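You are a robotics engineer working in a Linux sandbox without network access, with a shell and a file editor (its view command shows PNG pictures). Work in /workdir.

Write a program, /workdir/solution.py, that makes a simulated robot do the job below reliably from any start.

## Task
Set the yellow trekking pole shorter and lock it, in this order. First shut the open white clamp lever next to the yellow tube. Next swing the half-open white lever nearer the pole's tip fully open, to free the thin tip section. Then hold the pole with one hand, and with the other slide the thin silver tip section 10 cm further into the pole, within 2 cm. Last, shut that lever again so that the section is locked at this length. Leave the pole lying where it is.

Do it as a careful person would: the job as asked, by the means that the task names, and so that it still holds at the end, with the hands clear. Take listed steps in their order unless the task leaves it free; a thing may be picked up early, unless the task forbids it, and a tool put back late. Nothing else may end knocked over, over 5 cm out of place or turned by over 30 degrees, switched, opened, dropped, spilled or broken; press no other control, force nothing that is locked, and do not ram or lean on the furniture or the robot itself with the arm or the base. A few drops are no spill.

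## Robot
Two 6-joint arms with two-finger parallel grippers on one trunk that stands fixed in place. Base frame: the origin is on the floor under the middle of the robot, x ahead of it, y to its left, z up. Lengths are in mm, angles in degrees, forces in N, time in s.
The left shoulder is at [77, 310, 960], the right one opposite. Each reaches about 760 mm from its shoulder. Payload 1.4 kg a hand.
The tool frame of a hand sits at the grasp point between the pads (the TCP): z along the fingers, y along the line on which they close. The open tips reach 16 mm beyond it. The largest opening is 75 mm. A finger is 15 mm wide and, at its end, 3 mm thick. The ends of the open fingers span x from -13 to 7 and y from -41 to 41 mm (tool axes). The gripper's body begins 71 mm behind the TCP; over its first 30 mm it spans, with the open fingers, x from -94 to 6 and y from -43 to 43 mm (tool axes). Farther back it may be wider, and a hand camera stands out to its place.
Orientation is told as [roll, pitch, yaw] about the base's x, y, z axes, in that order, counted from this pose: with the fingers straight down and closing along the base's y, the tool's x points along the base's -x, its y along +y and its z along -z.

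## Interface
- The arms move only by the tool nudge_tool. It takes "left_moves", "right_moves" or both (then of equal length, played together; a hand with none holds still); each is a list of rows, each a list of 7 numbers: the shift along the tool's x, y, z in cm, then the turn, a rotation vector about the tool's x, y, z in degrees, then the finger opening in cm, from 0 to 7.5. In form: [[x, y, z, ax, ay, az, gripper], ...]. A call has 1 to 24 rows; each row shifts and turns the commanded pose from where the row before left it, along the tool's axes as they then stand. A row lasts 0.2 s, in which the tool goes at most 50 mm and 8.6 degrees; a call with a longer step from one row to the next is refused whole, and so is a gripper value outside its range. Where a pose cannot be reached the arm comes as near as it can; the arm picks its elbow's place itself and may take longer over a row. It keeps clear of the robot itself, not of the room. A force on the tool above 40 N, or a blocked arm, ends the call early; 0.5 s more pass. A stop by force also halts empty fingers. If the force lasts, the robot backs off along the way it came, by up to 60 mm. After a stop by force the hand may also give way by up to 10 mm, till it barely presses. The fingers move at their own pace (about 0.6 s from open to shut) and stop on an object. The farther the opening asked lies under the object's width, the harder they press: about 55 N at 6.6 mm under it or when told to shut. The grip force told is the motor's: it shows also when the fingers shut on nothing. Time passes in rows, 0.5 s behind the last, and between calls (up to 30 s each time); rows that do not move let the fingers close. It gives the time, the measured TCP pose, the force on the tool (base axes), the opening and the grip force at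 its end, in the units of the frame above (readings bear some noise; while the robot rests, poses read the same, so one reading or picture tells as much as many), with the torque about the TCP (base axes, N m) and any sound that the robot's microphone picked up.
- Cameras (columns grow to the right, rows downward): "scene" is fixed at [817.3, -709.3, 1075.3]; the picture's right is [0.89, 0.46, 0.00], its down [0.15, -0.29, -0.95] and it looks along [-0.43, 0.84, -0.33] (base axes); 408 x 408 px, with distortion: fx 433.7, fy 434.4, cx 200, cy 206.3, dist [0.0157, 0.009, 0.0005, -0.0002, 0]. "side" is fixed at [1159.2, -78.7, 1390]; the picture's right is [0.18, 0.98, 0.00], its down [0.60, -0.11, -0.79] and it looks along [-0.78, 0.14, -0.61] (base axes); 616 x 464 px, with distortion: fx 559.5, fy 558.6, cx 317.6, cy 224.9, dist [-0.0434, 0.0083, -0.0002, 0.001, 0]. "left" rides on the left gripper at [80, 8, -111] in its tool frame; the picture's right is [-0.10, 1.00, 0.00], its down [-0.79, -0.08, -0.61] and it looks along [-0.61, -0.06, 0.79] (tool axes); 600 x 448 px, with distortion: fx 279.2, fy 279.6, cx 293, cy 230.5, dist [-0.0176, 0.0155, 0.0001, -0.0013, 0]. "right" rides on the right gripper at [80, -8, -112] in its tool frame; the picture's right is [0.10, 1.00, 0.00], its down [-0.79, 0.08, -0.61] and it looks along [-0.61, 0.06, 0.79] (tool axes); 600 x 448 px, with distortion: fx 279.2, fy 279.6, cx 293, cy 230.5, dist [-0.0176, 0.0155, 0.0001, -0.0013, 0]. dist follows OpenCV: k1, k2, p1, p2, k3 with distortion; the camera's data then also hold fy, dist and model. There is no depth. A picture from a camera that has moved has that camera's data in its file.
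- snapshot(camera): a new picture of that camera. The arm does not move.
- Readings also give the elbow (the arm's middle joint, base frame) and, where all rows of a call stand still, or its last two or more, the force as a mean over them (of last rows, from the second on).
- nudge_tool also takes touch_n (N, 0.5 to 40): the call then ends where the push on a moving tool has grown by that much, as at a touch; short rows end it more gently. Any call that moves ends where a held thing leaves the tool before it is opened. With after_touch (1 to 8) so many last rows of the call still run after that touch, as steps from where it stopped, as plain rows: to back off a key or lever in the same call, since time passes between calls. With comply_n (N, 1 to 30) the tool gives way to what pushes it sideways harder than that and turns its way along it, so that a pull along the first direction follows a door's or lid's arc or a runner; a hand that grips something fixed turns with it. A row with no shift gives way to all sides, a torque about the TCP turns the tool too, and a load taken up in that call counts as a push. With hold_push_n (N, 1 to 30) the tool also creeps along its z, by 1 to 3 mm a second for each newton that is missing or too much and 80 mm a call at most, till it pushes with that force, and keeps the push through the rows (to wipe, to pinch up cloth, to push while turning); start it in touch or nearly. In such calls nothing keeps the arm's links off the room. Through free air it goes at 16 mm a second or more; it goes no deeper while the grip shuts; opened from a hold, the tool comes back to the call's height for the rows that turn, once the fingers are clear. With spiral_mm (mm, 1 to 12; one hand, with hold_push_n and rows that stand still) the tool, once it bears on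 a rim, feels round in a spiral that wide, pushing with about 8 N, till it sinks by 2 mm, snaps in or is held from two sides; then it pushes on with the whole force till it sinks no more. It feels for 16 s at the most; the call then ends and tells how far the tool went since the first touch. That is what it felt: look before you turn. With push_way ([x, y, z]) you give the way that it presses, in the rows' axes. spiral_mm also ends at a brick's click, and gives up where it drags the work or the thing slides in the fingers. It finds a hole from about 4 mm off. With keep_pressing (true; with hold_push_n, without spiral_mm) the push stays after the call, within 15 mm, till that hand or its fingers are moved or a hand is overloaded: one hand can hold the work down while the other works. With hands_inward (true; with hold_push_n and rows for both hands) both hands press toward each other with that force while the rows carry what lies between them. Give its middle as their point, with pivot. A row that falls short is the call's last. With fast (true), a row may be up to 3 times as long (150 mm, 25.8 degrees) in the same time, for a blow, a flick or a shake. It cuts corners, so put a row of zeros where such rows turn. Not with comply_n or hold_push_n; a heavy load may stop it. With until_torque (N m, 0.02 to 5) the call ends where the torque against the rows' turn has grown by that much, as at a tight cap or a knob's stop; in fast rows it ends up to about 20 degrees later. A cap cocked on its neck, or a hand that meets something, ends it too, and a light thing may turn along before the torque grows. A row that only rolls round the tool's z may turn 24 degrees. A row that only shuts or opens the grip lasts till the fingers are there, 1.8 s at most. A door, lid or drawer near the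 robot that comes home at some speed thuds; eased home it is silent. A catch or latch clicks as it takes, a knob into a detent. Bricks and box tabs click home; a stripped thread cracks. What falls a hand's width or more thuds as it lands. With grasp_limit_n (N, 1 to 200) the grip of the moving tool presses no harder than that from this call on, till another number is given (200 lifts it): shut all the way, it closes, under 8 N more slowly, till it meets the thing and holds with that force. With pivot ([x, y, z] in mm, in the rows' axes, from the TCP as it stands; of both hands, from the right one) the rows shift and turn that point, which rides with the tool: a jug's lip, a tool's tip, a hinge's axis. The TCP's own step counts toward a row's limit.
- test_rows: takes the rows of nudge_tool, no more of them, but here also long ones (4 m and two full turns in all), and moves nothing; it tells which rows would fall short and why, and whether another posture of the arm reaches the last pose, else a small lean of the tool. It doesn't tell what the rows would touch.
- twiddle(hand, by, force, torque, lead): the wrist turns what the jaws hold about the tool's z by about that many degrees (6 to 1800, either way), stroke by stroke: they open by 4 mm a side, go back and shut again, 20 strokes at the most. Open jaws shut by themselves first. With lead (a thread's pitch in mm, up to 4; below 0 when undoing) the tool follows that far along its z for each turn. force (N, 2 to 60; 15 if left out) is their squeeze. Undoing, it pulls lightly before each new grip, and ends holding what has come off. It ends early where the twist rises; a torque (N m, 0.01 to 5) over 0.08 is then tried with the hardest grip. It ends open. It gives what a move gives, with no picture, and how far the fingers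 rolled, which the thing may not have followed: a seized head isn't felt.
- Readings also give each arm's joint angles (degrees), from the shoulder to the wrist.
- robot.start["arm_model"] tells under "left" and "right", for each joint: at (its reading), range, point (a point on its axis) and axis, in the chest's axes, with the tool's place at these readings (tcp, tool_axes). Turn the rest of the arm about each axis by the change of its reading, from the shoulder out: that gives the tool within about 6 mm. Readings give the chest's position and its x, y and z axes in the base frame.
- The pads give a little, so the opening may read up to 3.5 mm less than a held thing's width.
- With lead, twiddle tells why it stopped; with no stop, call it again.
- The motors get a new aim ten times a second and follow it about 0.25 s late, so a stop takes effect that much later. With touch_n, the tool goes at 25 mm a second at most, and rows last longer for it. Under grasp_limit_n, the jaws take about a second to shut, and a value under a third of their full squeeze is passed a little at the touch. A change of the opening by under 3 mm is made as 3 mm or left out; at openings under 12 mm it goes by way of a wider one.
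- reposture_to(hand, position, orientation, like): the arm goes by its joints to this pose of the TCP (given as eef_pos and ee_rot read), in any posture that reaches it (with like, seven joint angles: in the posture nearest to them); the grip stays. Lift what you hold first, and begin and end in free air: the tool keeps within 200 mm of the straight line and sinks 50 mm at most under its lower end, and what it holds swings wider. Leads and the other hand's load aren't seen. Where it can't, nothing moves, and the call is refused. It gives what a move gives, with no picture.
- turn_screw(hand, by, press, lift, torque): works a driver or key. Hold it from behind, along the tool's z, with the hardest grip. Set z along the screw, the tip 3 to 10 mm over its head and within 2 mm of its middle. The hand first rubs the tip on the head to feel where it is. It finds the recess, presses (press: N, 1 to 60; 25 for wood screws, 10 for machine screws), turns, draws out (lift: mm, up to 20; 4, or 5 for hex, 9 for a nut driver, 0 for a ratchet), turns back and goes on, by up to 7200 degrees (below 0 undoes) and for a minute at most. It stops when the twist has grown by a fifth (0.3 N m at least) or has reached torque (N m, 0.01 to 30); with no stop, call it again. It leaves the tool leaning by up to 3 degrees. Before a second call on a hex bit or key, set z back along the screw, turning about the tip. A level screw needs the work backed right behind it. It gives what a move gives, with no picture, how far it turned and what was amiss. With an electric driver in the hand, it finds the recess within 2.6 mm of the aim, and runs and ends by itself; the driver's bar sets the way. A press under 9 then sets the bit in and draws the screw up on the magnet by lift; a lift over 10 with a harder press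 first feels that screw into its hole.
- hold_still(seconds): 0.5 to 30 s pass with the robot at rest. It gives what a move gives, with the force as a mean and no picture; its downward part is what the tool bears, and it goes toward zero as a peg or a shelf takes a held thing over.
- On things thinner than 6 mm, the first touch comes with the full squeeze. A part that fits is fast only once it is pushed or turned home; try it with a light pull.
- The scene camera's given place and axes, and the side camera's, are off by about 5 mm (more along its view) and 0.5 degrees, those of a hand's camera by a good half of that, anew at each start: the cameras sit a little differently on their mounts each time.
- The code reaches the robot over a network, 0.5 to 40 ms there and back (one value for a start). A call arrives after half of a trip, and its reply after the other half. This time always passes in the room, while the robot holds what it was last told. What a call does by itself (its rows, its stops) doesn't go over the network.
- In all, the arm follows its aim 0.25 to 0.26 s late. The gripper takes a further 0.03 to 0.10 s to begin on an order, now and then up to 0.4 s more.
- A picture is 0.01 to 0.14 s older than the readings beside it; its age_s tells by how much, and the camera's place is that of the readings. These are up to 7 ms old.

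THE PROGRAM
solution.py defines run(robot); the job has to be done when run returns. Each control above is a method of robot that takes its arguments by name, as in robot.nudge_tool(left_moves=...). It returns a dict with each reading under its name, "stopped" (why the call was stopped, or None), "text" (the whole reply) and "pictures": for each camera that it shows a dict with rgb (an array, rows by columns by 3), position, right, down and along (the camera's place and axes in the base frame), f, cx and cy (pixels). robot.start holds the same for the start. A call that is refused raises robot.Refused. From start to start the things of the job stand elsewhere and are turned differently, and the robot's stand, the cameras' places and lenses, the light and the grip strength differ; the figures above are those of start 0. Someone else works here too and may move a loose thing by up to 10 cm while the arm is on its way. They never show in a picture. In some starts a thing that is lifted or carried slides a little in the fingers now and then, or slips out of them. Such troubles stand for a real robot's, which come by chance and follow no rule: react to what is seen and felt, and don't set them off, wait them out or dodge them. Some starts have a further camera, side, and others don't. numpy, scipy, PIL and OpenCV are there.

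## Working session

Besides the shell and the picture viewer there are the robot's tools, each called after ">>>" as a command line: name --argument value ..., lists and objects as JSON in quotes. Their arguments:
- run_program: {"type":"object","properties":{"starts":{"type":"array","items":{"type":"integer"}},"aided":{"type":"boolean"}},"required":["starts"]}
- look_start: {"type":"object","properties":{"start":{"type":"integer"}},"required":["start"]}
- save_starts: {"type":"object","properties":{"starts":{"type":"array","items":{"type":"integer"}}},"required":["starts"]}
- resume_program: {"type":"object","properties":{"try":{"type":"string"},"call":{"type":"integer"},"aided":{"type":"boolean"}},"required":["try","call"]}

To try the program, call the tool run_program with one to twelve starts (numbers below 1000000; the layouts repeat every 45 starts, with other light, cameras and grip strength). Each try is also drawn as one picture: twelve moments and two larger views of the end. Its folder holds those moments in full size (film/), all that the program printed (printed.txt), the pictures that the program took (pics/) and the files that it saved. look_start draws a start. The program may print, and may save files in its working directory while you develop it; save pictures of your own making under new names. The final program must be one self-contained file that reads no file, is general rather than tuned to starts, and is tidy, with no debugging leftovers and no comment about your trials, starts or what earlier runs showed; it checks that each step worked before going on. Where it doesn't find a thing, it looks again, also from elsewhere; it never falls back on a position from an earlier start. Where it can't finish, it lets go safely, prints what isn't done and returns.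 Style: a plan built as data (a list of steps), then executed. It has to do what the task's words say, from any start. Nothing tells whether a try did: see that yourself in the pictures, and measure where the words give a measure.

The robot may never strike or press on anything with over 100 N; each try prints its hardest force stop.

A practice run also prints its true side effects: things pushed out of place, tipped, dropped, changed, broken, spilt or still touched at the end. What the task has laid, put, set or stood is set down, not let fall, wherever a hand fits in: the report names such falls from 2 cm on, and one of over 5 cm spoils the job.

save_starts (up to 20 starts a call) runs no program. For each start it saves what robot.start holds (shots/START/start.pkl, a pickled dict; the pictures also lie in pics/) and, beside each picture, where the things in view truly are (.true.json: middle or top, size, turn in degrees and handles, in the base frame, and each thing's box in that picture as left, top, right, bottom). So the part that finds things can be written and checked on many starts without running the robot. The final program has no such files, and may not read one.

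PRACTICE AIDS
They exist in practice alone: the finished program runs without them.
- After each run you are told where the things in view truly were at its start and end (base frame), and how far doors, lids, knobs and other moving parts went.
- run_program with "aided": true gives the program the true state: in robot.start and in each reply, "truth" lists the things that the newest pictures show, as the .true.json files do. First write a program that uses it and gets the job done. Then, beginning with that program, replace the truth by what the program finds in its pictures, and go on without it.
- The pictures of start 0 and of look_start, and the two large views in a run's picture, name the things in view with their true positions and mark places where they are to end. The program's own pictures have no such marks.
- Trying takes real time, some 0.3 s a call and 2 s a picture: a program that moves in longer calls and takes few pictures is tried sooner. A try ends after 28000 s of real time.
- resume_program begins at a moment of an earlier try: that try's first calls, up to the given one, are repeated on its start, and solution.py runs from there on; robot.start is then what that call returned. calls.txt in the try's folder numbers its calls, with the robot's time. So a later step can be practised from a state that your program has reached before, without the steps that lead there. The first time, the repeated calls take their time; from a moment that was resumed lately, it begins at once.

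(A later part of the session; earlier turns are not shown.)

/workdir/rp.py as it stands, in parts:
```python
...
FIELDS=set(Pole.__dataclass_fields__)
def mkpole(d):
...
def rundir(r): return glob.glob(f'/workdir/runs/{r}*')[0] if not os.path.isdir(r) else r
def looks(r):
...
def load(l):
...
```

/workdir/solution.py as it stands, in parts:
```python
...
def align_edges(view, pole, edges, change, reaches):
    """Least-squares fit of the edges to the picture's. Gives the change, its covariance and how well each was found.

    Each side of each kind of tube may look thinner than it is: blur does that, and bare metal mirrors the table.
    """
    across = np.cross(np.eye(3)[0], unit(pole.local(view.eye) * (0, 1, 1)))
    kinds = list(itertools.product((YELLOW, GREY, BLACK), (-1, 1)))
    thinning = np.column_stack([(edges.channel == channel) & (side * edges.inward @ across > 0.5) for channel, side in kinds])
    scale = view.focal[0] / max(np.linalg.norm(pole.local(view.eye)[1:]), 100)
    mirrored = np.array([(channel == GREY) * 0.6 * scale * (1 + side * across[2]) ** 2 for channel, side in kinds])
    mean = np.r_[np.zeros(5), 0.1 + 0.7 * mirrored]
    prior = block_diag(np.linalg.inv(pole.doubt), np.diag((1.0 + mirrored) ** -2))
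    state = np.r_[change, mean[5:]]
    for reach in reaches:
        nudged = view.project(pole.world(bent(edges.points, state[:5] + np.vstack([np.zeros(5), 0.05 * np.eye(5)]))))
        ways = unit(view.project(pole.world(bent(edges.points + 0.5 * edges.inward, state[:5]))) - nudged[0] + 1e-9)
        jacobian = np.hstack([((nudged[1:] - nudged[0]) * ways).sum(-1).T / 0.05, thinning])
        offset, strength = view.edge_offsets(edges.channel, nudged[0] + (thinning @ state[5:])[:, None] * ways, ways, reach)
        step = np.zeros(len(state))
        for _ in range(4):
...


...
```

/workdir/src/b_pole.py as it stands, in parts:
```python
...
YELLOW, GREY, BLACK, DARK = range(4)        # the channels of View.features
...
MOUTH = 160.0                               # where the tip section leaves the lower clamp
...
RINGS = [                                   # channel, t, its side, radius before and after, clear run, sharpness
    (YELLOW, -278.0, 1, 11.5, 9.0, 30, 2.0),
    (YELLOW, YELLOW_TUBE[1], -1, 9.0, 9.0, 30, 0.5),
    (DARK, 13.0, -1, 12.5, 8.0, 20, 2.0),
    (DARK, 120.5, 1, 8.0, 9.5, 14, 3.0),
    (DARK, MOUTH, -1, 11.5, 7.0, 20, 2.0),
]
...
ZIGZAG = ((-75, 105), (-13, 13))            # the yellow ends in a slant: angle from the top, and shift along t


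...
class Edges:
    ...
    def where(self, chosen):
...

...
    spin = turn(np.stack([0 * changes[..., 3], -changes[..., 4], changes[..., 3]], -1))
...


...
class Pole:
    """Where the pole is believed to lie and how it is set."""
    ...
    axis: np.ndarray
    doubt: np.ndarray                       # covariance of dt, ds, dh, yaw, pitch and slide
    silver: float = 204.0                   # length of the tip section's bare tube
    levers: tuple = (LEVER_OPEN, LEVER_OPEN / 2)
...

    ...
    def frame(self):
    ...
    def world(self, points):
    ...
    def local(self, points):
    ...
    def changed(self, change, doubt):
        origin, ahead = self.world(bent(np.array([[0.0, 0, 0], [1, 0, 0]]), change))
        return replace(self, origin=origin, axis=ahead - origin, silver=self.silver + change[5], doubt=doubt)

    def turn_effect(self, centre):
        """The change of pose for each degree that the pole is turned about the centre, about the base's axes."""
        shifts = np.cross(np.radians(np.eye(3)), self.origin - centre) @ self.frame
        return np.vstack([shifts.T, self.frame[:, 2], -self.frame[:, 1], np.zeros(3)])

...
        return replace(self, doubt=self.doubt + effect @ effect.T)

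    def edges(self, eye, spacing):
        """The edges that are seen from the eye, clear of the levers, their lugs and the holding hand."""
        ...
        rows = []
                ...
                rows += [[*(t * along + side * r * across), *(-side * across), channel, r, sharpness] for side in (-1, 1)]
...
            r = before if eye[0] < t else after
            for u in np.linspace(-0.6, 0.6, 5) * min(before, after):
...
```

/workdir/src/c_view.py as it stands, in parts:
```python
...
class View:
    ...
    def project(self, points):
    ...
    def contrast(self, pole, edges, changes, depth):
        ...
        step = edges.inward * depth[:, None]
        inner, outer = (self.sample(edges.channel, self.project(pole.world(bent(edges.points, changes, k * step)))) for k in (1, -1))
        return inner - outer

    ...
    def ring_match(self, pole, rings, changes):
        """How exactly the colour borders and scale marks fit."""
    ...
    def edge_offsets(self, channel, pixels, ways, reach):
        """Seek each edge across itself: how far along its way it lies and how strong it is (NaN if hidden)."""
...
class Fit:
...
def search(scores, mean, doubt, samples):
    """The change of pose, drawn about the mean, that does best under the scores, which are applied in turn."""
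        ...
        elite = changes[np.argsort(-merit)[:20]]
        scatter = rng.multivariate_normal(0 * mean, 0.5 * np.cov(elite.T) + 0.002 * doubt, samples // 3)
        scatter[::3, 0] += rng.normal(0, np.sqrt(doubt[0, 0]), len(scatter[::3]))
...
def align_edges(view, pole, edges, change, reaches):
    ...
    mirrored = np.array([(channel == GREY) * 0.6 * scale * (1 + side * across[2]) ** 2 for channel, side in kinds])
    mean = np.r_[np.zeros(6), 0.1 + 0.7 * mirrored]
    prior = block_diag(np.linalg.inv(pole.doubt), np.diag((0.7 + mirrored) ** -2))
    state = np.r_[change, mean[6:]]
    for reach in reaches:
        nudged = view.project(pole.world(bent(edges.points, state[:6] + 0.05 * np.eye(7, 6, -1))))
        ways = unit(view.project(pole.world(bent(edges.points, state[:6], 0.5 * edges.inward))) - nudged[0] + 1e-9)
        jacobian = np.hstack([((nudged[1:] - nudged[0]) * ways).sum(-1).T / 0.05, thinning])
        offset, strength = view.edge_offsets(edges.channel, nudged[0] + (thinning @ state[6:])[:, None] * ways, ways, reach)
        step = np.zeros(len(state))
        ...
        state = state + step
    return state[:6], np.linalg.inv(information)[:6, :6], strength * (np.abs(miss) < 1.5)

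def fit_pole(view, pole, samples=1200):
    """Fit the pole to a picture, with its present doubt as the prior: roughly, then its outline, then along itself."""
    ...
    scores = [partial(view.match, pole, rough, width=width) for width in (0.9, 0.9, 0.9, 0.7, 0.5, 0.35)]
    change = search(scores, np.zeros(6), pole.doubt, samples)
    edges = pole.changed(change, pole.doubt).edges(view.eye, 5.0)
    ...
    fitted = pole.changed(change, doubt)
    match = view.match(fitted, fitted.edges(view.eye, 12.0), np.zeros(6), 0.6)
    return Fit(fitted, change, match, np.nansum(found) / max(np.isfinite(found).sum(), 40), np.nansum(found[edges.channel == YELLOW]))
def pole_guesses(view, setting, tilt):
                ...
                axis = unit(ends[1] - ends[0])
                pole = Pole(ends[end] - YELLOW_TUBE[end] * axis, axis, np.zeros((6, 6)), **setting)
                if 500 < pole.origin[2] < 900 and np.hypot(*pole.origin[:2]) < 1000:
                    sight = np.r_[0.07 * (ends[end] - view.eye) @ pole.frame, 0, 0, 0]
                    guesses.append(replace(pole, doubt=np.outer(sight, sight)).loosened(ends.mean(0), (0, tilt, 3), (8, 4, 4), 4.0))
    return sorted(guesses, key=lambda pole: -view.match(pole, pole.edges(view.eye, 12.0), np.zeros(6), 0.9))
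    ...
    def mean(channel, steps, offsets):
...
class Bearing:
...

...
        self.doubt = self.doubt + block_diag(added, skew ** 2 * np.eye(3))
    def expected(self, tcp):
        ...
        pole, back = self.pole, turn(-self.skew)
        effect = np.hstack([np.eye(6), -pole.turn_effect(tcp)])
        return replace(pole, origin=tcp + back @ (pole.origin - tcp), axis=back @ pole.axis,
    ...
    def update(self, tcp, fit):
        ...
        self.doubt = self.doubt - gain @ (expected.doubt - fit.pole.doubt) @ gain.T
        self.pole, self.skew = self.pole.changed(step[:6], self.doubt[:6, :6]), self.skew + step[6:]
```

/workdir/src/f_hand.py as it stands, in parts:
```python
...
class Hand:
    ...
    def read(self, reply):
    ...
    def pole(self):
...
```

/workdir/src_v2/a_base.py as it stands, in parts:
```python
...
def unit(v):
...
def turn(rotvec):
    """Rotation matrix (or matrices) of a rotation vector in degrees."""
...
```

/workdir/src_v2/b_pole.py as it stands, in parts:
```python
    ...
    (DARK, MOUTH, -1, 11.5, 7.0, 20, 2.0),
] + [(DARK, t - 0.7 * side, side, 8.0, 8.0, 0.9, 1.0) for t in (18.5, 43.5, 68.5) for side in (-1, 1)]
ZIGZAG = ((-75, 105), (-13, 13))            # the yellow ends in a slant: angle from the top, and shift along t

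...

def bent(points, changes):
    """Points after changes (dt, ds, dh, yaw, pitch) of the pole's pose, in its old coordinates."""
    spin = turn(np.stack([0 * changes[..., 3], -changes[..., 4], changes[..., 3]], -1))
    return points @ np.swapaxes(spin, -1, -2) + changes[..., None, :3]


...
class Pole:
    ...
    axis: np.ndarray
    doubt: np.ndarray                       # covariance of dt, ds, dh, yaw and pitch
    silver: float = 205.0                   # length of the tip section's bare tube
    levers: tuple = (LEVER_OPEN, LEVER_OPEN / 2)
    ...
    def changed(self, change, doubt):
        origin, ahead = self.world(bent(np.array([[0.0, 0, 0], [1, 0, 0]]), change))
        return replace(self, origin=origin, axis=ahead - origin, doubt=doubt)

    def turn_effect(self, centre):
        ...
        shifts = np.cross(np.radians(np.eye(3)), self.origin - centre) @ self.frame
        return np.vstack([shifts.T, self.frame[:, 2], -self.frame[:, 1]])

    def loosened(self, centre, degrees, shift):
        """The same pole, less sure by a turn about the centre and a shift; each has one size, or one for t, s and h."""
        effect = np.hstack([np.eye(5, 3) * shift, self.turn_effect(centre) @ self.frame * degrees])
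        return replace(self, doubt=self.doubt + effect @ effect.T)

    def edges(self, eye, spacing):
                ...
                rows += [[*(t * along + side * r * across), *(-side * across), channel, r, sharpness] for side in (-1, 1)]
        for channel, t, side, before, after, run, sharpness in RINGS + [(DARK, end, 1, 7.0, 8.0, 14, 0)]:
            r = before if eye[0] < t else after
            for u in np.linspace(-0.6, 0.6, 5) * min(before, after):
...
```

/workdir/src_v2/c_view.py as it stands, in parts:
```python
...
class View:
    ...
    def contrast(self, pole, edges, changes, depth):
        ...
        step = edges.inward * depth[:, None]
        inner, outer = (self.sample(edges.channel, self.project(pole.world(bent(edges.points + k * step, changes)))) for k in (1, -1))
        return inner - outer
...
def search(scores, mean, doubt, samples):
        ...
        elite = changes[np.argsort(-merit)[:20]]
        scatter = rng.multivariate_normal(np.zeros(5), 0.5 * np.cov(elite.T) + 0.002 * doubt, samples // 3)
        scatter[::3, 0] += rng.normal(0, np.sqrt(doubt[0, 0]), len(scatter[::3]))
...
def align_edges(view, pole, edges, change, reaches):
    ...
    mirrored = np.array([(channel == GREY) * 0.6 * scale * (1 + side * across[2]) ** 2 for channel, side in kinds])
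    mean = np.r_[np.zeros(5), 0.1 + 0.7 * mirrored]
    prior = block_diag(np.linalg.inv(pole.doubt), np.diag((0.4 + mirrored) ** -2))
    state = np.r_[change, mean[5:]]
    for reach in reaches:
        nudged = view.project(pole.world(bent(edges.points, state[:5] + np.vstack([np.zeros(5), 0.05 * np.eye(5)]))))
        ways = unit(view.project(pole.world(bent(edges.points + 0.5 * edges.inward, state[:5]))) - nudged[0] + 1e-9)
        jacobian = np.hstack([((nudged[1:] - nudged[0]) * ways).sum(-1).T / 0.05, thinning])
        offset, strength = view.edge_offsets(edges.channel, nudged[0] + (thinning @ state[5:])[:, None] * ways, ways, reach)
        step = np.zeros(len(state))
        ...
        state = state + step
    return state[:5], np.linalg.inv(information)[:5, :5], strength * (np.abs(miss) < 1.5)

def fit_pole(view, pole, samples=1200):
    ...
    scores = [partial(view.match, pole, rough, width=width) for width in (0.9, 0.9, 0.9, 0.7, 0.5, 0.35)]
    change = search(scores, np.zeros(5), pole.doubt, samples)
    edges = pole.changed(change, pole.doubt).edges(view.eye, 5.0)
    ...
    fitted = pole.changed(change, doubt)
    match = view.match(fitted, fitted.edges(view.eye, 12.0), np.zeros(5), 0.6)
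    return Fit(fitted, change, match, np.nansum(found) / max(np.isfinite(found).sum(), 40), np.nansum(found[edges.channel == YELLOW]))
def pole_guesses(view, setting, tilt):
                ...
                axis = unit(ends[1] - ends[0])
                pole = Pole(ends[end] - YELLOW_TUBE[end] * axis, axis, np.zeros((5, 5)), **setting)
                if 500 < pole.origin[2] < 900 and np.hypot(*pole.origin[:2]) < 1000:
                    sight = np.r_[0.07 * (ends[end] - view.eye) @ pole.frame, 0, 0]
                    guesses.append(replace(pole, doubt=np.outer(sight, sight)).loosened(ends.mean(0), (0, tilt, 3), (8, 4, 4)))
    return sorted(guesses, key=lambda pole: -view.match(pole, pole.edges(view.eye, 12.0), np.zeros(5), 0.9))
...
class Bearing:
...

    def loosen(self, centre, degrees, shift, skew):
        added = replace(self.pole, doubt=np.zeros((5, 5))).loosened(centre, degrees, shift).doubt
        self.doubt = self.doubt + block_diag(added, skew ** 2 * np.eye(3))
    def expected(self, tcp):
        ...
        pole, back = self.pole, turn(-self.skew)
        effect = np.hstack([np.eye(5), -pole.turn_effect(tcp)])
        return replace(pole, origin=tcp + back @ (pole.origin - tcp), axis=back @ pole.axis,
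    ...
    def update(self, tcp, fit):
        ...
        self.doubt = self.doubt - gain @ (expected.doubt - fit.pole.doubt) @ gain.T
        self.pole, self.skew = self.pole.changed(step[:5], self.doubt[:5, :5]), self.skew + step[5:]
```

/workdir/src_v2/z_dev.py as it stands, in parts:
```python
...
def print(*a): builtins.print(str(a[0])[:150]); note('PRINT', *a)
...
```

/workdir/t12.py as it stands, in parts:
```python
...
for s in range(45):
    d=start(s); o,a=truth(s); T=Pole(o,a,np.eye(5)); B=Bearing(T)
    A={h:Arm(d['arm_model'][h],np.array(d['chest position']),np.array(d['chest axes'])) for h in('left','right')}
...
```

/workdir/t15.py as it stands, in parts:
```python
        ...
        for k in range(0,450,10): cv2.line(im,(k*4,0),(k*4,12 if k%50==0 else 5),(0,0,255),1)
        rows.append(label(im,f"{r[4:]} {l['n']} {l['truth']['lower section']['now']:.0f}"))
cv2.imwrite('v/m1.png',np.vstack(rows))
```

View /workdir/v/m1.png

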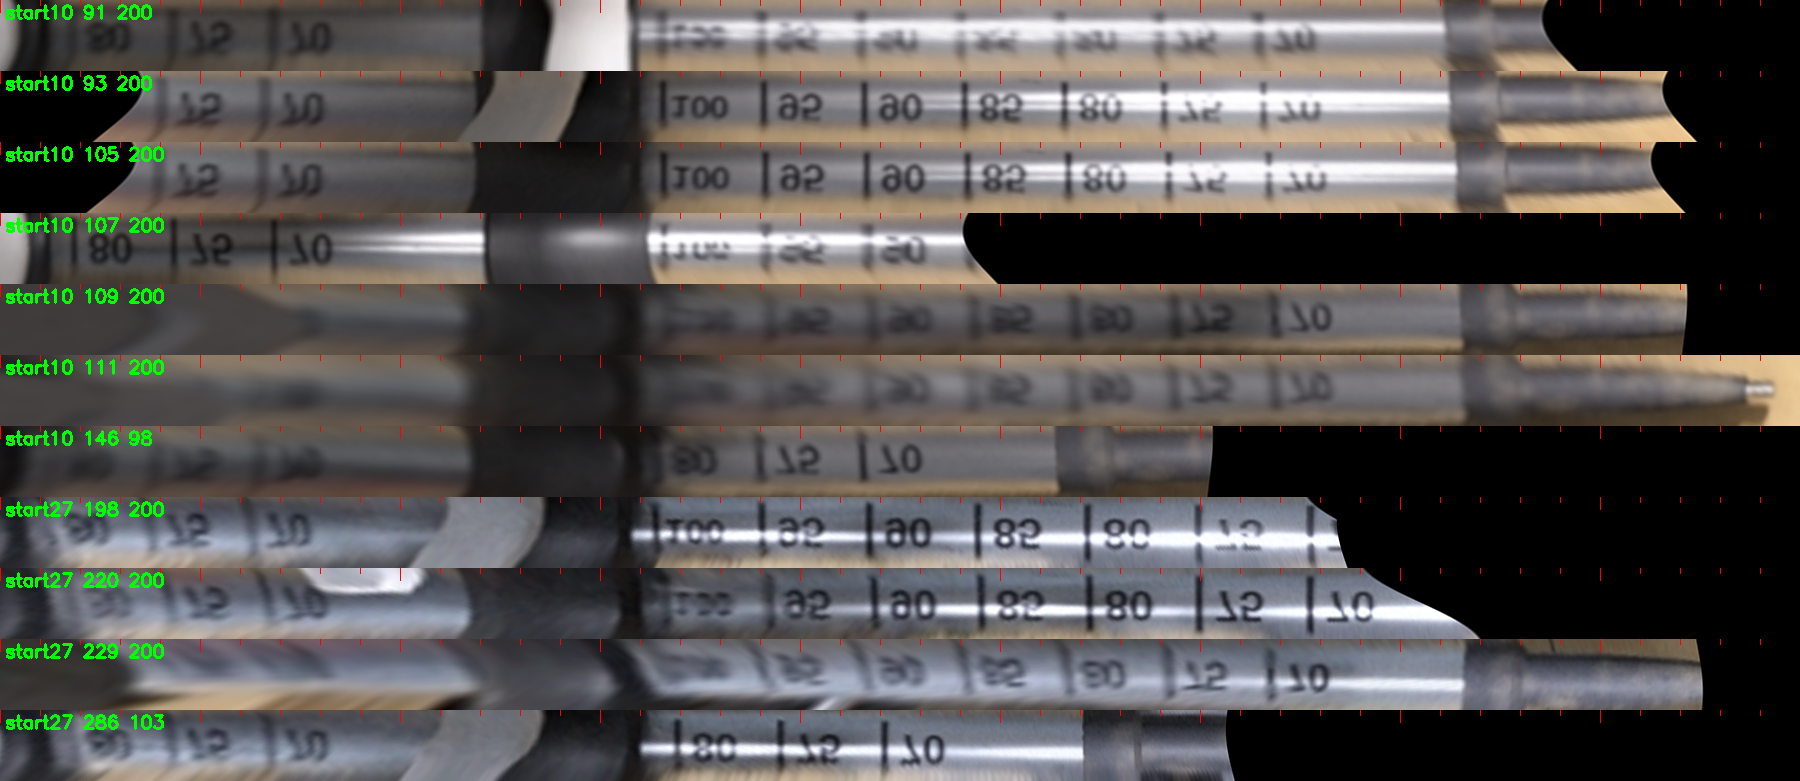

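```bash
cd /workdir; python - <<'EOF'
import glob, json, collections
print(collections.Counter((t['name'], round(t['now'])) for f in glob.glob('shots/*/pics/*.true.json') for t in (lambda j: j if isinstance(j, list) else j.get('things', []))(json.load(open(f))) if 'eight' in t['name'] and 'now' in t))
def sub(f, a, b, n=1):
    s = open(f).read(); assert s.count(a) == n, (f, a, s.count(a)); open(f, 'w').write(s.replace(a, b))
f='src/b_pole.py'
sub(f, '''] + [(DARK, t - 0.7 * side, side, 8.0, 8.0, 0.9, 1.0) for t in (18.5, 43.5, 68.5) for side in (-1, 1)]
''', ''']
MIDDLE_MARKS = (18.5, 43.5, 68.5)           # the lines of the scale on the middle section
LAST_MARK, MARK_SPACING = 48.0, 25.0        # those on the tip section, counted from its ferrule
''')
sub(f, '''def bent(points, changes):
    """Points after changes (dt, ds, dh, yaw, pitch) of the pole's pose, in its old coordinates."""
    spin = turn(np.stack([0 * changes[..., 3], -changes[..., 4], changes[..., 3]], -1))
    return points @ np.swapaxes(spin, -1, -2) + changes[..., None, :3]
''', '''def bent(points, changes, offsets=0.0):
    """Points, with offsets, after changes (dt, ds, dh, yaw, pitch, slide of the tip) of the pole, in its old coordinates."""
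    spin = turn(np.stack([0 * changes[..., 3], -changes[..., 4], changes[..., 3]], -1))
    slid = points + offsets + (points[:, :1] > MOUTH) * changes[..., None, 5:] * (1, 0, 0)
    return slid @ np.swapaxes(spin, -1, -2) + changes[..., None, :3]
''')
sub(f, "# covariance of dt, ds, dh, yaw and pitch", "# covariance of dt, ds, dh, yaw, pitch and slide")
sub(f, "silver: float = 205.0 ", "silver: float = 204.0 ")
sub(f, "axis=ahead - origin, doubt=doubt)", "axis=ahead - origin, silver=self.silver + change[5], doubt=doubt)")
sub(f, "self.frame[:, 2], -self.frame[:, 1]])", "self.frame[:, 2], -self.frame[:, 1], np.zeros(3)])")
sub(f, '''    def loosened(self, centre, degrees, shift):
        """The same pole, less sure by a turn about the centre and a shift; each has one size, or one for t, s and h."""
        effect = np.hstack([np.eye(5, 3) * shift, self.turn_effect(centre) @ self.frame * degrees])
''', '''    def loosened(self, centre, degrees, shift, slide=0.0):
        """The same pole, less sure by a turn about the centre, a shift (each one size, or one for t, s and h) and a slide."""
        effect = np.hstack([np.eye(6, 3) * shift, self.turn_effect(centre) @ self.frame * degrees, np.eye(6, 1, -5) * slide])
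''')
sub(f, '''        for channel, t, side, before, after, run, sharpness in RINGS + [(DARK, end, 1, 7.0, 8.0, 14, 0)]:
''', '''        marks = [(t, 8.0) for t in MIDDLE_MARKS] + [(t, 7.0) for t in np.arange(end - LAST_MARK, MOUTH + 4, -MARK_SPACING)]
        rings = RINGS + [(DARK, end, 1, 7.0, 8.0, 14, 0.5)]
        rings += [(DARK, t - 0.7 * side, side, r, r, 0.9, 1.0) for t, r in marks for side in (-1, 1)]
        for channel, t, side, before, after, run, sharpness in rings:
''')
f='src/c_view.py'
sub(f, "bent(edges.points + k * step, changes)", "bent(edges.points, changes, k * step)")
sub(f, "rng.multivariate_normal(np.zeros(5), 0.5", "rng.multivariate_normal(0 * mean, 0.5")
sub(f, "mean = np.r_[np.zeros(5), 0.1", "mean = np.r_[np.zeros(6), 0.1")
sub(f, "np.r_[change, mean[5:]]", "np.r_[change, mean[6:]]")
sub(f, "state[:5] + np.vstack([np.zeros(5), 0.05 * np.eye(5)])", "state[:6] + 0.05 * np.eye(7, 6, -1)")
sub(f, "bent(edges.points + 0.5 * edges.inward, state[:5])", "bent(edges.points, state[:6], 0.5 * edges.inward)")
sub(f, "(thinning @ state[5:])", "(thinning @ state[6:])")
sub(f, "return state[:5], np.linalg.inv(information)[:5, :5]", "return state[:6], np.linalg.inv(information)[:6, :6]")
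sub(f, "search(scores, np.zeros(5),", "search(scores, np.zeros(6),")
sub(f, "12.0), np.zeros(5),", "12.0), np.zeros(6),", 2)
sub(f, "np.zeros((5, 5))", "np.zeros((6, 6))", 2)
sub(f, "@ pole.frame, 0, 0]", "@ pole.frame, 0, 0, 0]")
sub(f, "(0, tilt, 3), (8, 4, 4))", "(0, tilt, 3), (8, 4, 4), 4.0)")
sub(f, '''    def loosen(self, centre, degrees, shift, skew):
        added = replace(self.pole, doubt=np.zeros((6, 6))).loosened(centre, degrees, shift).doubt''', '''    def loosen(self, centre, degrees, shift, skew, slide=0.0):
        added = replace(self.pole, doubt=np.zeros((6, 6))).loosened(centre, degrees, shift, slide).doubt''')
sub(f, "np.hstack([np.eye(5), -pole", "np.hstack([np.eye(6), -pole")
sub(f, "self.pole.changed(step[:5], self.doubt[:5, :5]), self.skew + step[5:]", "self.pole.changed(step[:6], self.doubt[:6, :6]), self.skew + step[6:]")
sub(f, "np.diag((1.0 + mirrored) ** -2)", "np.diag((0.7 + mirrored) ** -2)")
sub('rp.py', "def mkpole(d): return Pole(**{k:v for k,v in d.items() if k in FIELDS})", """def mkpole(d):
    p=Pole(**{k:v for k,v in d.items() if k in FIELDS})
    return p if len(p.doubt)==6 else replace(p,doubt=block_diag(p.doubt,3.0**2))""")
EOF
sed -i 's/np.eye(5))/np.eye(6))/' t13.py t14.py
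cat > t16.py <<'EOF'
from rp import *
import sys
for r in sys.argv[1:]:
    for l in looks(r):
        if not (l['step'][:4] in('open','slid') or 'lower' in l['step']): continue
        p=mkpole(l['prior']); o=mkpole(l['fit']); c,v=load(l); t0=time.time(); f=fit_pole(v,p)
        e=f.pole.edges(v.eye,5.); e=e.where(e.rings&(np.abs(e.points[:,0]-MOUTH-f.pole.silver)<.1))
        px=v.project(f.pole.world(e.points)); w=v.project(f.pole.world(e.points+e.inward))-px
        off,st=v.edge_offsets(e.channel,px,unit(w),4) if len(px) else (np.array([np.nan]),)*2
        ring=np.nanmedian(np.where(st>.5,off/np.linalg.norm(w,axis=1),np.nan)) if len(px) else np.nan
        print(r[4:],l['n'],l['step'][:4],'m%.0f sh%.2f'%(f.match,f.share),'d@147',o.local(f.pole.world([147,0,0])).round(1)-(147,0,0),'sd',np.sqrt(np.diag(f.pole.doubt)).round(1),'silver %.1f'%(f.pole.silver-l['truth']['lower section']['now']),'ring %.1f'%ring)
EOF
export OMP_NUM_THREADS=1; python -W ignore t16.py 018_start27 018_start10 018_start1 2>&1 | cut -c1-150
```

```text
Counter({('pole eight upper lever', 110): 180, ('pole eight lower lever', 60): 180, ('pole eight lower section', 200): 180, ('pole eight middle section', 100): 168, ('pole eight lower thumb nut', 360): 40, ('pole eight upper thumb nut', 360): 36})
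start27 195 open m40 sh0.76 d@147 [ 3.2 -2.3  8.3] sd [0.8 0.6 1.8 0.2 0.5 0.9] silver 5.1 ring nan
start27 198 open m61 sh0.62 d@147 [-1.4  0.3 -2.3] sd [1.  0.5 1.3 0.1 0.4 1.1] silver 3.1 ring nan
start27 215 open m71 sh0.57 d@147 [ 0.1 -0.   0.2] sd [0.9 0.5 1.1 0.1 0.3 0.9] silver 3.0 ring nan
start27 220 open m68 sh0.54 d@147 [ 2.7 -0.1  2.6] sd [1.9 0.6 1.4 0.1 0.5 1.2] silver 6.4 ring nan
start27 223 slid m44 sh0.72 d@147 [ 4.5 -0.2  3. ] sd [3.  2.  2.4 0.3 0.9 2.3] silver 4.3 ring 2.2
start27 229 slid m45 sh0.72 d@147 [2.3 0.1 2.2] sd [3.2 2.  2.4 0.3 0.9 2.3] silver 5.4 ring 0.6
start27 235 slid m25 sh0.67 d@147 [-0.2  0.1  1.5] sd [4.  2.3 2.6 0.3 1.  2.4] silver 5.0 ring 1.4
start27 242 slid m22 sh0.70 d@147 [-1.5  0.2  1.4] sd [4.4 2.4 3.  0.3 1.1 2.7] silver 5.4 ring 1.0
start27 282 slid m49 sh0.72 d@147 [1.2 0.  0.8] sd [3.1 1.5 1.6 0.2 0.6 1.2] silver 4.2 ring -2.0
start27 284 shut m40 sh0.77 d@147 [ 2.9 -2.5  5.9] sd [0.8 0.7 1.3 0.2 0.5 0.8] silver 6.1 ring nan
start27 286 shut m51 sh0.76 d@147 [ 3.9 -1.5  4.9] sd [1.1 0.5 1.2 0.1 0.5 1. ] silver 6.1 ring nan
start27 301 shut m55 sh0.73 d@147 [ 0.8 -0.5  2.5] sd [0.9 0.5 1.6 0.2 1.  1. ] silver 5.2 ring 0.5
start27 303 shut m64 sh0.73 d@147 [ 1.  -0.2  2.2] sd [1.1 0.6 1.3 0.1 0.7 0.8] silver 2.5 ring 2.8
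Traceback (most recent call last):
  File "/workdir/t16.py", line 9, in <module>
    off,st=v.edge_offsets(e.channel,px,unit(w),4) if len(px) else (np.array([np.nan]),)*2
           ~~~~~~~~~~~~~~^^^^^^^^^^^^^^^^^^^^^^^^
  File "<string>", line 75, in edge_offsets
  File "<string>", line 51, in sample
IndexError: index -9223372036854775808 is out of bounds for axis 1 with size 448
```

```bash
cd /workdir; cat > t17.py <<'EOF'
# reference poses: widest ring search, best ring score
from rp import *
import sys
out={}
if os.path.exists('v/ref.pkl'): out=pickle.load(open('v/ref.pkl','rb'))
src=open('src/c_view.py').read().replace('(0.7 + mirrored) ** -2','(3.0 + mirrored) ** -2'); exec(src)
for r in sys.argv[1:]:
    for l in looks(r):
        if l['step'].startswith('take') or not l['ok']: continue
        o=mkpole(l['fit']); c,v=load(l); ext=l['truth']['lower section']['now']
        p=replace(o,silver=ext+4,doubt=np.diag([0,0,0,0,0,2.]),levers=(l['truth']['upper lever']['now'],l['truth']['lower lever']['now'])).loosened(o.world([o.local(v.eye)[0],0,0]),(0,2.5,1),(6,6,8))
        best=None
        for k in range(3):
            f=fit_pole(v,p if best is None else replace(best[1].pole,doubt=p.doubt*(.3 if k==2 else 1)),2400)
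            e=f.pole.edges(v.eye,5.); e=e.where(e.rings&(e.sharpness>0))
            sc=v.ring_match(f.pole,e,np.zeros(6))
            if best is None or sc>best[0]: best=sc,f
        f=best[1]; T=147 if 'upper' not in l['step'] else 0
        if l['step'].startswith('slide'): T=300
        out[(r,l['n'])]=dict(vars(f.pole)),T
        print(r[4:],l['n'],l['step'][:12],'sc%.0f sh%.2f'%(best[0],f.share),'d',(o.local(f.pole.world([T,0,0]))-(T,0,0)).round(1),'sd',np.sqrt(np.diag(f.pole.doubt))[:3].round(1),'sil %.1f'%(f.pole.silver-ext))
pickle.dump(out,open('v/ref.pkl','wb'))
EOF
export OMP_NUM_THREADS=1; time python -W ignore t17.py 018_start27 018_start10 018_start1 2>&1 | cut -c1-150
```

```text
Still running in the background as job /tmp/bash_jobs.1000/4663e1cfe09c (pid 3614).
```

```bash
cat /tmp/bash_jobs.1000/4663e1cfe09c/stdout | head -80; top -bn1 | head -12
```

```text
start27 22 shut the upp sc21 sh0.84 d [-0.   0.1  0.3] sd [0.7 0.8 1.1] sil 4.0
start27 24 shut the upp sc17 sh0.77 d [0.2 0.3 0.3] sd [1.2 1.2 1.1] sil 4.0
start27 36 shut the upp sc28 sh0.91 d [0.  0.  0.2] sd [0.2 1.1 1.4] sil 4.0
start27 38 shut the upp sc25 sh0.86 d [ 0.1 -0.3  0.2] sd [0.6 1.  1. ] sil 4.0
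start27 63 shut the upp sc30 sh0.87 d [ 0.  -0.3 -0.3] sd [0.3 0.9 1. ] sil 4.0
start27 65 shut the upp sc34 sh0.85 d [ 0.1 -0.2  0.3] sd [0.5 1.2 1. ] sil 4.3
start27 95 shut the upp sc9 sh1.00 d [ 1.2 -0.1  2. ] sd [2.5 1.1 5.1] sil 4.0
start27 97 shut the upp sc8 sh0.99 d [2.3 0.2 5.6] sd [2.6 1.  5. ] sil 4.0
start27 100 shut the upp sc7 sh0.94 d [1.9 0.1 4.1] sd [4.3 1.  7.7] sil 4.0
start27 111 shut the upp sc19 sh0.82 d [0.1 0.1 0.4] sd [0.7 1.  1.3] sil 4.0
start27 114 shut the upp sc18 sh0.74 d [ 0.3  0.6 -0.2] sd [1.  1.1 1.1] sil 4.0
start27 129 shut the upp sc18 sh0.88 d [-0.3 -0.5 -0.6] sd [0.8 0.9 1.3] sil 4.0
start27 131 shut the upp sc21 sh0.82 d [-0.8 -1.  -0.3] sd [0.4 0.6 0.8] sil 4.0
start27 159 shut the upp sc21 sh0.82 d [0.1 0.  0.1] sd [0.9 0.9 1.2] sil 4.0
start27 161 shut the upp sc36 sh0.70 d [-0.5 -0.4 -0.2] sd [0.6 0.8 1.1] sil 3.8
start27 190 shut the upp sc20 sh0.82 d [ 0.1 -0.   0.2] sd [1.3 1.1 1.4] sil 4.0
start27 192 shut the upp sc34 sh0.74 d [-0.4 -0.5  0. ] sd [0.6 0.7 1.1] sil 3.9
start27 195 open the low sc31 sh0.76 d [ 2.  -2.   7.4] sd [0.5 1.3 1.5] sil 4.4
start27 198 open the low sc15 sh0.65 d [-4.1  0.5 -4. ] sd [0.8 1.3 1.3] sil 4.0
start27 215 open the low sc18 sh0.61 d [-4.7  0.8 -4.5] sd [0.8 1.2 1.2] sil 3.9
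start27 220 open the low sc12 sh0.61 d [-5.5  0.1 -5.3] sd [1.4 1.5 1.2] sil 3.6
start27 223 slide the ti sc14 sh0.71 d [5.5 0.  4. ] sd [1.8 3.4 1.5] sil 4.0
start27 229 slide the ti sc16 sh0.72 d [ 3.6 -0.   2.4] sd [1.7 3.4 1.4] sil 3.9
start27 235 slide the ti sc6 sh0.68 d [1.8 0.3 2.6] sd [2.  3.5 1.9] sil 3.8
start27 242 slide the ti sc3 sh0.71 d [-0.1  0.3  1.6] sd [3.2 4.3 3.1] sil 4.0
start27 282 slide the ti sc24 sh0.74 d [-1.3  0.  -1.3] sd [2.5 2.7 1.4] sil 3.8
start27 284 shut the low sc29 sh0.79 d [ 2.1 -1.7  5. ] sd [0.7 1.3 1.3] sil 4.8
start27 286 shut the low sc30 sh0.80 d [ 3.2 -1.3  5. ] sd [0.8 1.2 1.2] sil 4.2
start27 301 shut the low sc29 sh0.73 d [ 0.2 -0.1  0.4] sd [0.6 1.2 1.4] sil 4.7
start27 303 shut the low sc43 sh0.77 d [1.9 0.1 4.5] sd [0.7 1.2 1. ] sil 3.5
start27 340 shut the low sc9 sh0.98 d [ 0.7 -0.   1.5] sd [2.6 1.  4.7] sil 4.0
start27 342 shut the low sc9 sh0.99 d [0.9 0.2 2.7] sd [4.8 0.9 7.3] sil 4.0
start27 345 shut the low sc8 sh0.91 d [1.3 0.6 3.7] sd [4.6 0.8 6.5] sil 4.0
start27 356 shut the low sc24 sh0.86 d [-0.4 -0.7 -1.2] sd [0.4 0.9 1.5] sil 3.8
start27 358 shut the low sc31 sh0.78 d [-2.  -2.5 -2.3] sd [1.  1.1 1.6] sil 3.6
start27 369 shut the low sc29 sh0.85 d [-1.1 -1.6 -2.6] sd [0.4 0.7 1.4] sil 3.9
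start27 371 shut the low sc31 sh0.82 d [-2.7 -2.3 -3. ] sd [1.2 1.  1.6] sil 3.6
start27 397 shut the low sc30 sh0.78 d [-2.7 -2.3 -2.5] sd [1.2 1.  1.5] sil 3.6
start27 399 shut the low sc23 sh0.79 d [1.3 1.  1.4] sd [0.5 0.7 1.2] sil 3.6
start27 422 shut the low sc30 sh0.79 d [-0.6 -0.9 -0.2] sd [1.2 1.  1.5] sil 4.2
start27 424 shut the low sc35 sh0.83 d [0.6 0.9 1.3] sd [0.4 0.7 1.2] sil 3.6
start10 23 shut the upp sc23 sh0.88 d [ 0.1  1.2 -2.6] sd [0.4 1.1 1.9] sil 4.9
start10 25 shut the upp sc38 sh0.86 d [-0.  -0.2  0.7] sd [0.2 0.7 1. ] sil 3.7
start10 37 shut the upp sc16 sh0.83 d [-0.2 -0.3  1.9] sd [0.5 1.2 2.8] sil 3.2
start10 39 shut the upp sc30 sh0.87 d [-0.1  0.1  1.1] sd [0.3 0.8 1.1] sil 3.4
start10 61 shut the upp sc17 sh0.81 d [ 1.8 -0.3  3. ] sd [0.5 0.9 1.4] sil 4.4
start10 63 shut the upp sc22 sh0.90 d [ 0.1  0.7 -1.7] sd [0.3 0.9 1.6] sil 4.1
start10 87 shut the upp sc20 sh0.77 d [ 2.1 -0.6  3.3] sd [0.5 0.8 1.3] sil 4.9
start10 89 shut the upp sc23 sh0.88 d [ 0.   0.  -0.3] sd [0.3 1.  2. ] sil 4.1
start10 91 open the low sc19 sh0.82 d [-0.   0.5 -0.9] sd [0.4 1.  1.4] sil 4.2
start10 93 open the low sc7 sh0.75 d [  0.8   5.3 -15.3] sd [0.5 1.3 1.3] sil 5.0
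start10 105 open the low sc42 sh0.88 d [ 1.5 -0.7  2.3] sd [0.5 1.  1.4] sil 3.4
start10 107 open the low sc33 sh0.81 d [-0.  -0.4  1.5] sd [0.2 0.7 1.2] sil 3.2
start10 109 slide the ti sc13 sh0.77 d [2.  0.  0.3] sd [2.4 2.8 1.8] sil 4.2
start10 111 slide the ti sc11 sh0.76 d [3.2 0.3 1.3] sd [3.2 3.1 2.2] sil 4.2
start10 113 slide the ti sc17 sh0.77 d [3.  0.1 1.1] sd [2.  3.  1.8] sil 4.2
start10 115 slide the ti sc11 sh0.76 d [ 3.6 -0.1 -0.3] sd [2.2 3.  2.2] sil 4.3
start10 118 slide the ti sc7 sh0.78 d [4.8 0.9 0.5] sd [2.4 3.9 2.9] sil 4.3
start10 146 slide the ti sc21 sh0.75 d [2.5 0.3 1. ] sd [1.4 2.1 1.6] sil 4.0
start10 150 shut the low sc25 sh0.87 d [ 0.4 -0.2  1.7] sd [0.4 1.1 1.4] sil 3.5
start10 152 shut the low sc33 sh0.84 d [ 0.5 -0.5  0.7] sd [0.7 1.2 1.2] sil 3.5
start10 163 shut the low sc18 sh0.86 d [ 0.3 -0.4  1.4] sd [0.4 1.1 1.4] sil 4.3
start10 165 shut the low sc21 sh0.88 d [-0.4  0.1 -0.3] sd [0.8 1.3 1.6] sil 3.7
start10 190 shut the low sc23 sh0.84 d [ 0.8 -0.5  1.6] sd [0.8 1.3 2. ] sil 4.2
start10 192 shut the low sc21 sh0.86 d [-0.1 -0.2  0.9] sd [0.2 0.8 1.2] sil 3.7
start10 216 shut the low sc25 sh0.86 d [-0.3 -0.2 -0.7] sd [0.8 1.2 1.5] sil 3.5
start10 218 shut the low sc20 sh0.84 d [-0.  -0.   0.1] sd [0.2 0.8 1.2] sil 3.7
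start1 23 shut the upp sc23 sh0.88 d [ 0.1  1.2 -2.6] sd [0.4 1.1 1.9] sil 4.9
start1 25 shut the upp sc38 sh0.86 d [-0.  -0.2  0.7] sd [0.2 0.7 1. ] sil 3.7
start1 37 shut the upp sc16 sh0.83 d [-0.2 -0.3  1.9] sd [0.5 1.2 2.8] sil 3.2
start1 39 shut the upp sc30 sh0.87 d [-0.1  0.1  1.1] sd [0.3 0.8 1.1] sil 3.4
start1 61 shut the upp sc17 sh0.81 d [ 1.8 -0.3  3. ] sd [0.5 0.9 1.4] sil 4.4
start1 63 shut the upp sc22 sh0.90 d [ 0.1  0.7 -1.7] sd [0.3 0.9 1.6] sil 4.1
start1 87 shut the upp sc20 sh0.77 d [ 2.1 -0.6  3.3] sd [0.5 0.8 1.3] sil 4.9
start1 89 shut the upp sc23 sh0.88 d [ 0.   0.  -0.3] sd [0.3 1.  2. ] sil 4.1
start1 91 open the low sc19 sh0.82 d [-0.   0.5 -0.9] sd [0.4 1.  1.4] sil 4.2
start1 93 open the low sc7 sh0.75 d [  0.8   5.3 -15.3] sd [0.5 1.3 1.3] sil 5.0
start1 105 open the low sc42 sh0.88 d [ 1.5 -0.7  2.3] sd [0.5 1.  1.4] sil 3.4
start1 107 open the low sc33 sh0.81 d [-0.  -0.4  1.5] sd [0.2 0.7 1.2] sil 3.2
start1 109 slide the ti sc13 sh0.77 d [2.  0.  0.3] sd [2.4 2.8 1.8] sil 4.2
top - 20:38:26 up  2:19,  0 users,  load average: 1.02, 0.93, 0.66
Tasks: 80 total, 1 running, 79 sleep, 0 d-sleep, 0 stopped, 0 zombie
%Cpu(s):  0.0 us,  0.0 sy,  0.0 ni,100.0 id,  0.0 wa,  0.0 hi,  0.0 si,  0.0 st 
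MiB Mem :   3984.7 total,   3572.6 free,    343.1 used,    289.9 buff/cache     
MiB Swap:      0.0 total,      0.0 free,      0.0 used.   3641.7 avail Mem 

  PID USER      PR  NI    VIRT    RES    SHR S  %CPU  %MEM     TIME+ COMMAND
    1 root      10 -10   66128  13636  10128 S   0.0   0.3   0:28.27 process_a+
    2 root      20   0       0      0      0 S   0.0   0.0   0:00.00 kthreadd
    3 root      20   0       0      0      0 S   0.0   0.0   0:00.00 pool_work+
    4 root       0 -20       0      0      0 I   0.0   0.0   0:00.00 kworker/R+
    5 root       0 -20       0      0      0 I   0.0   0.0   0:00.00 kworker/R+
```

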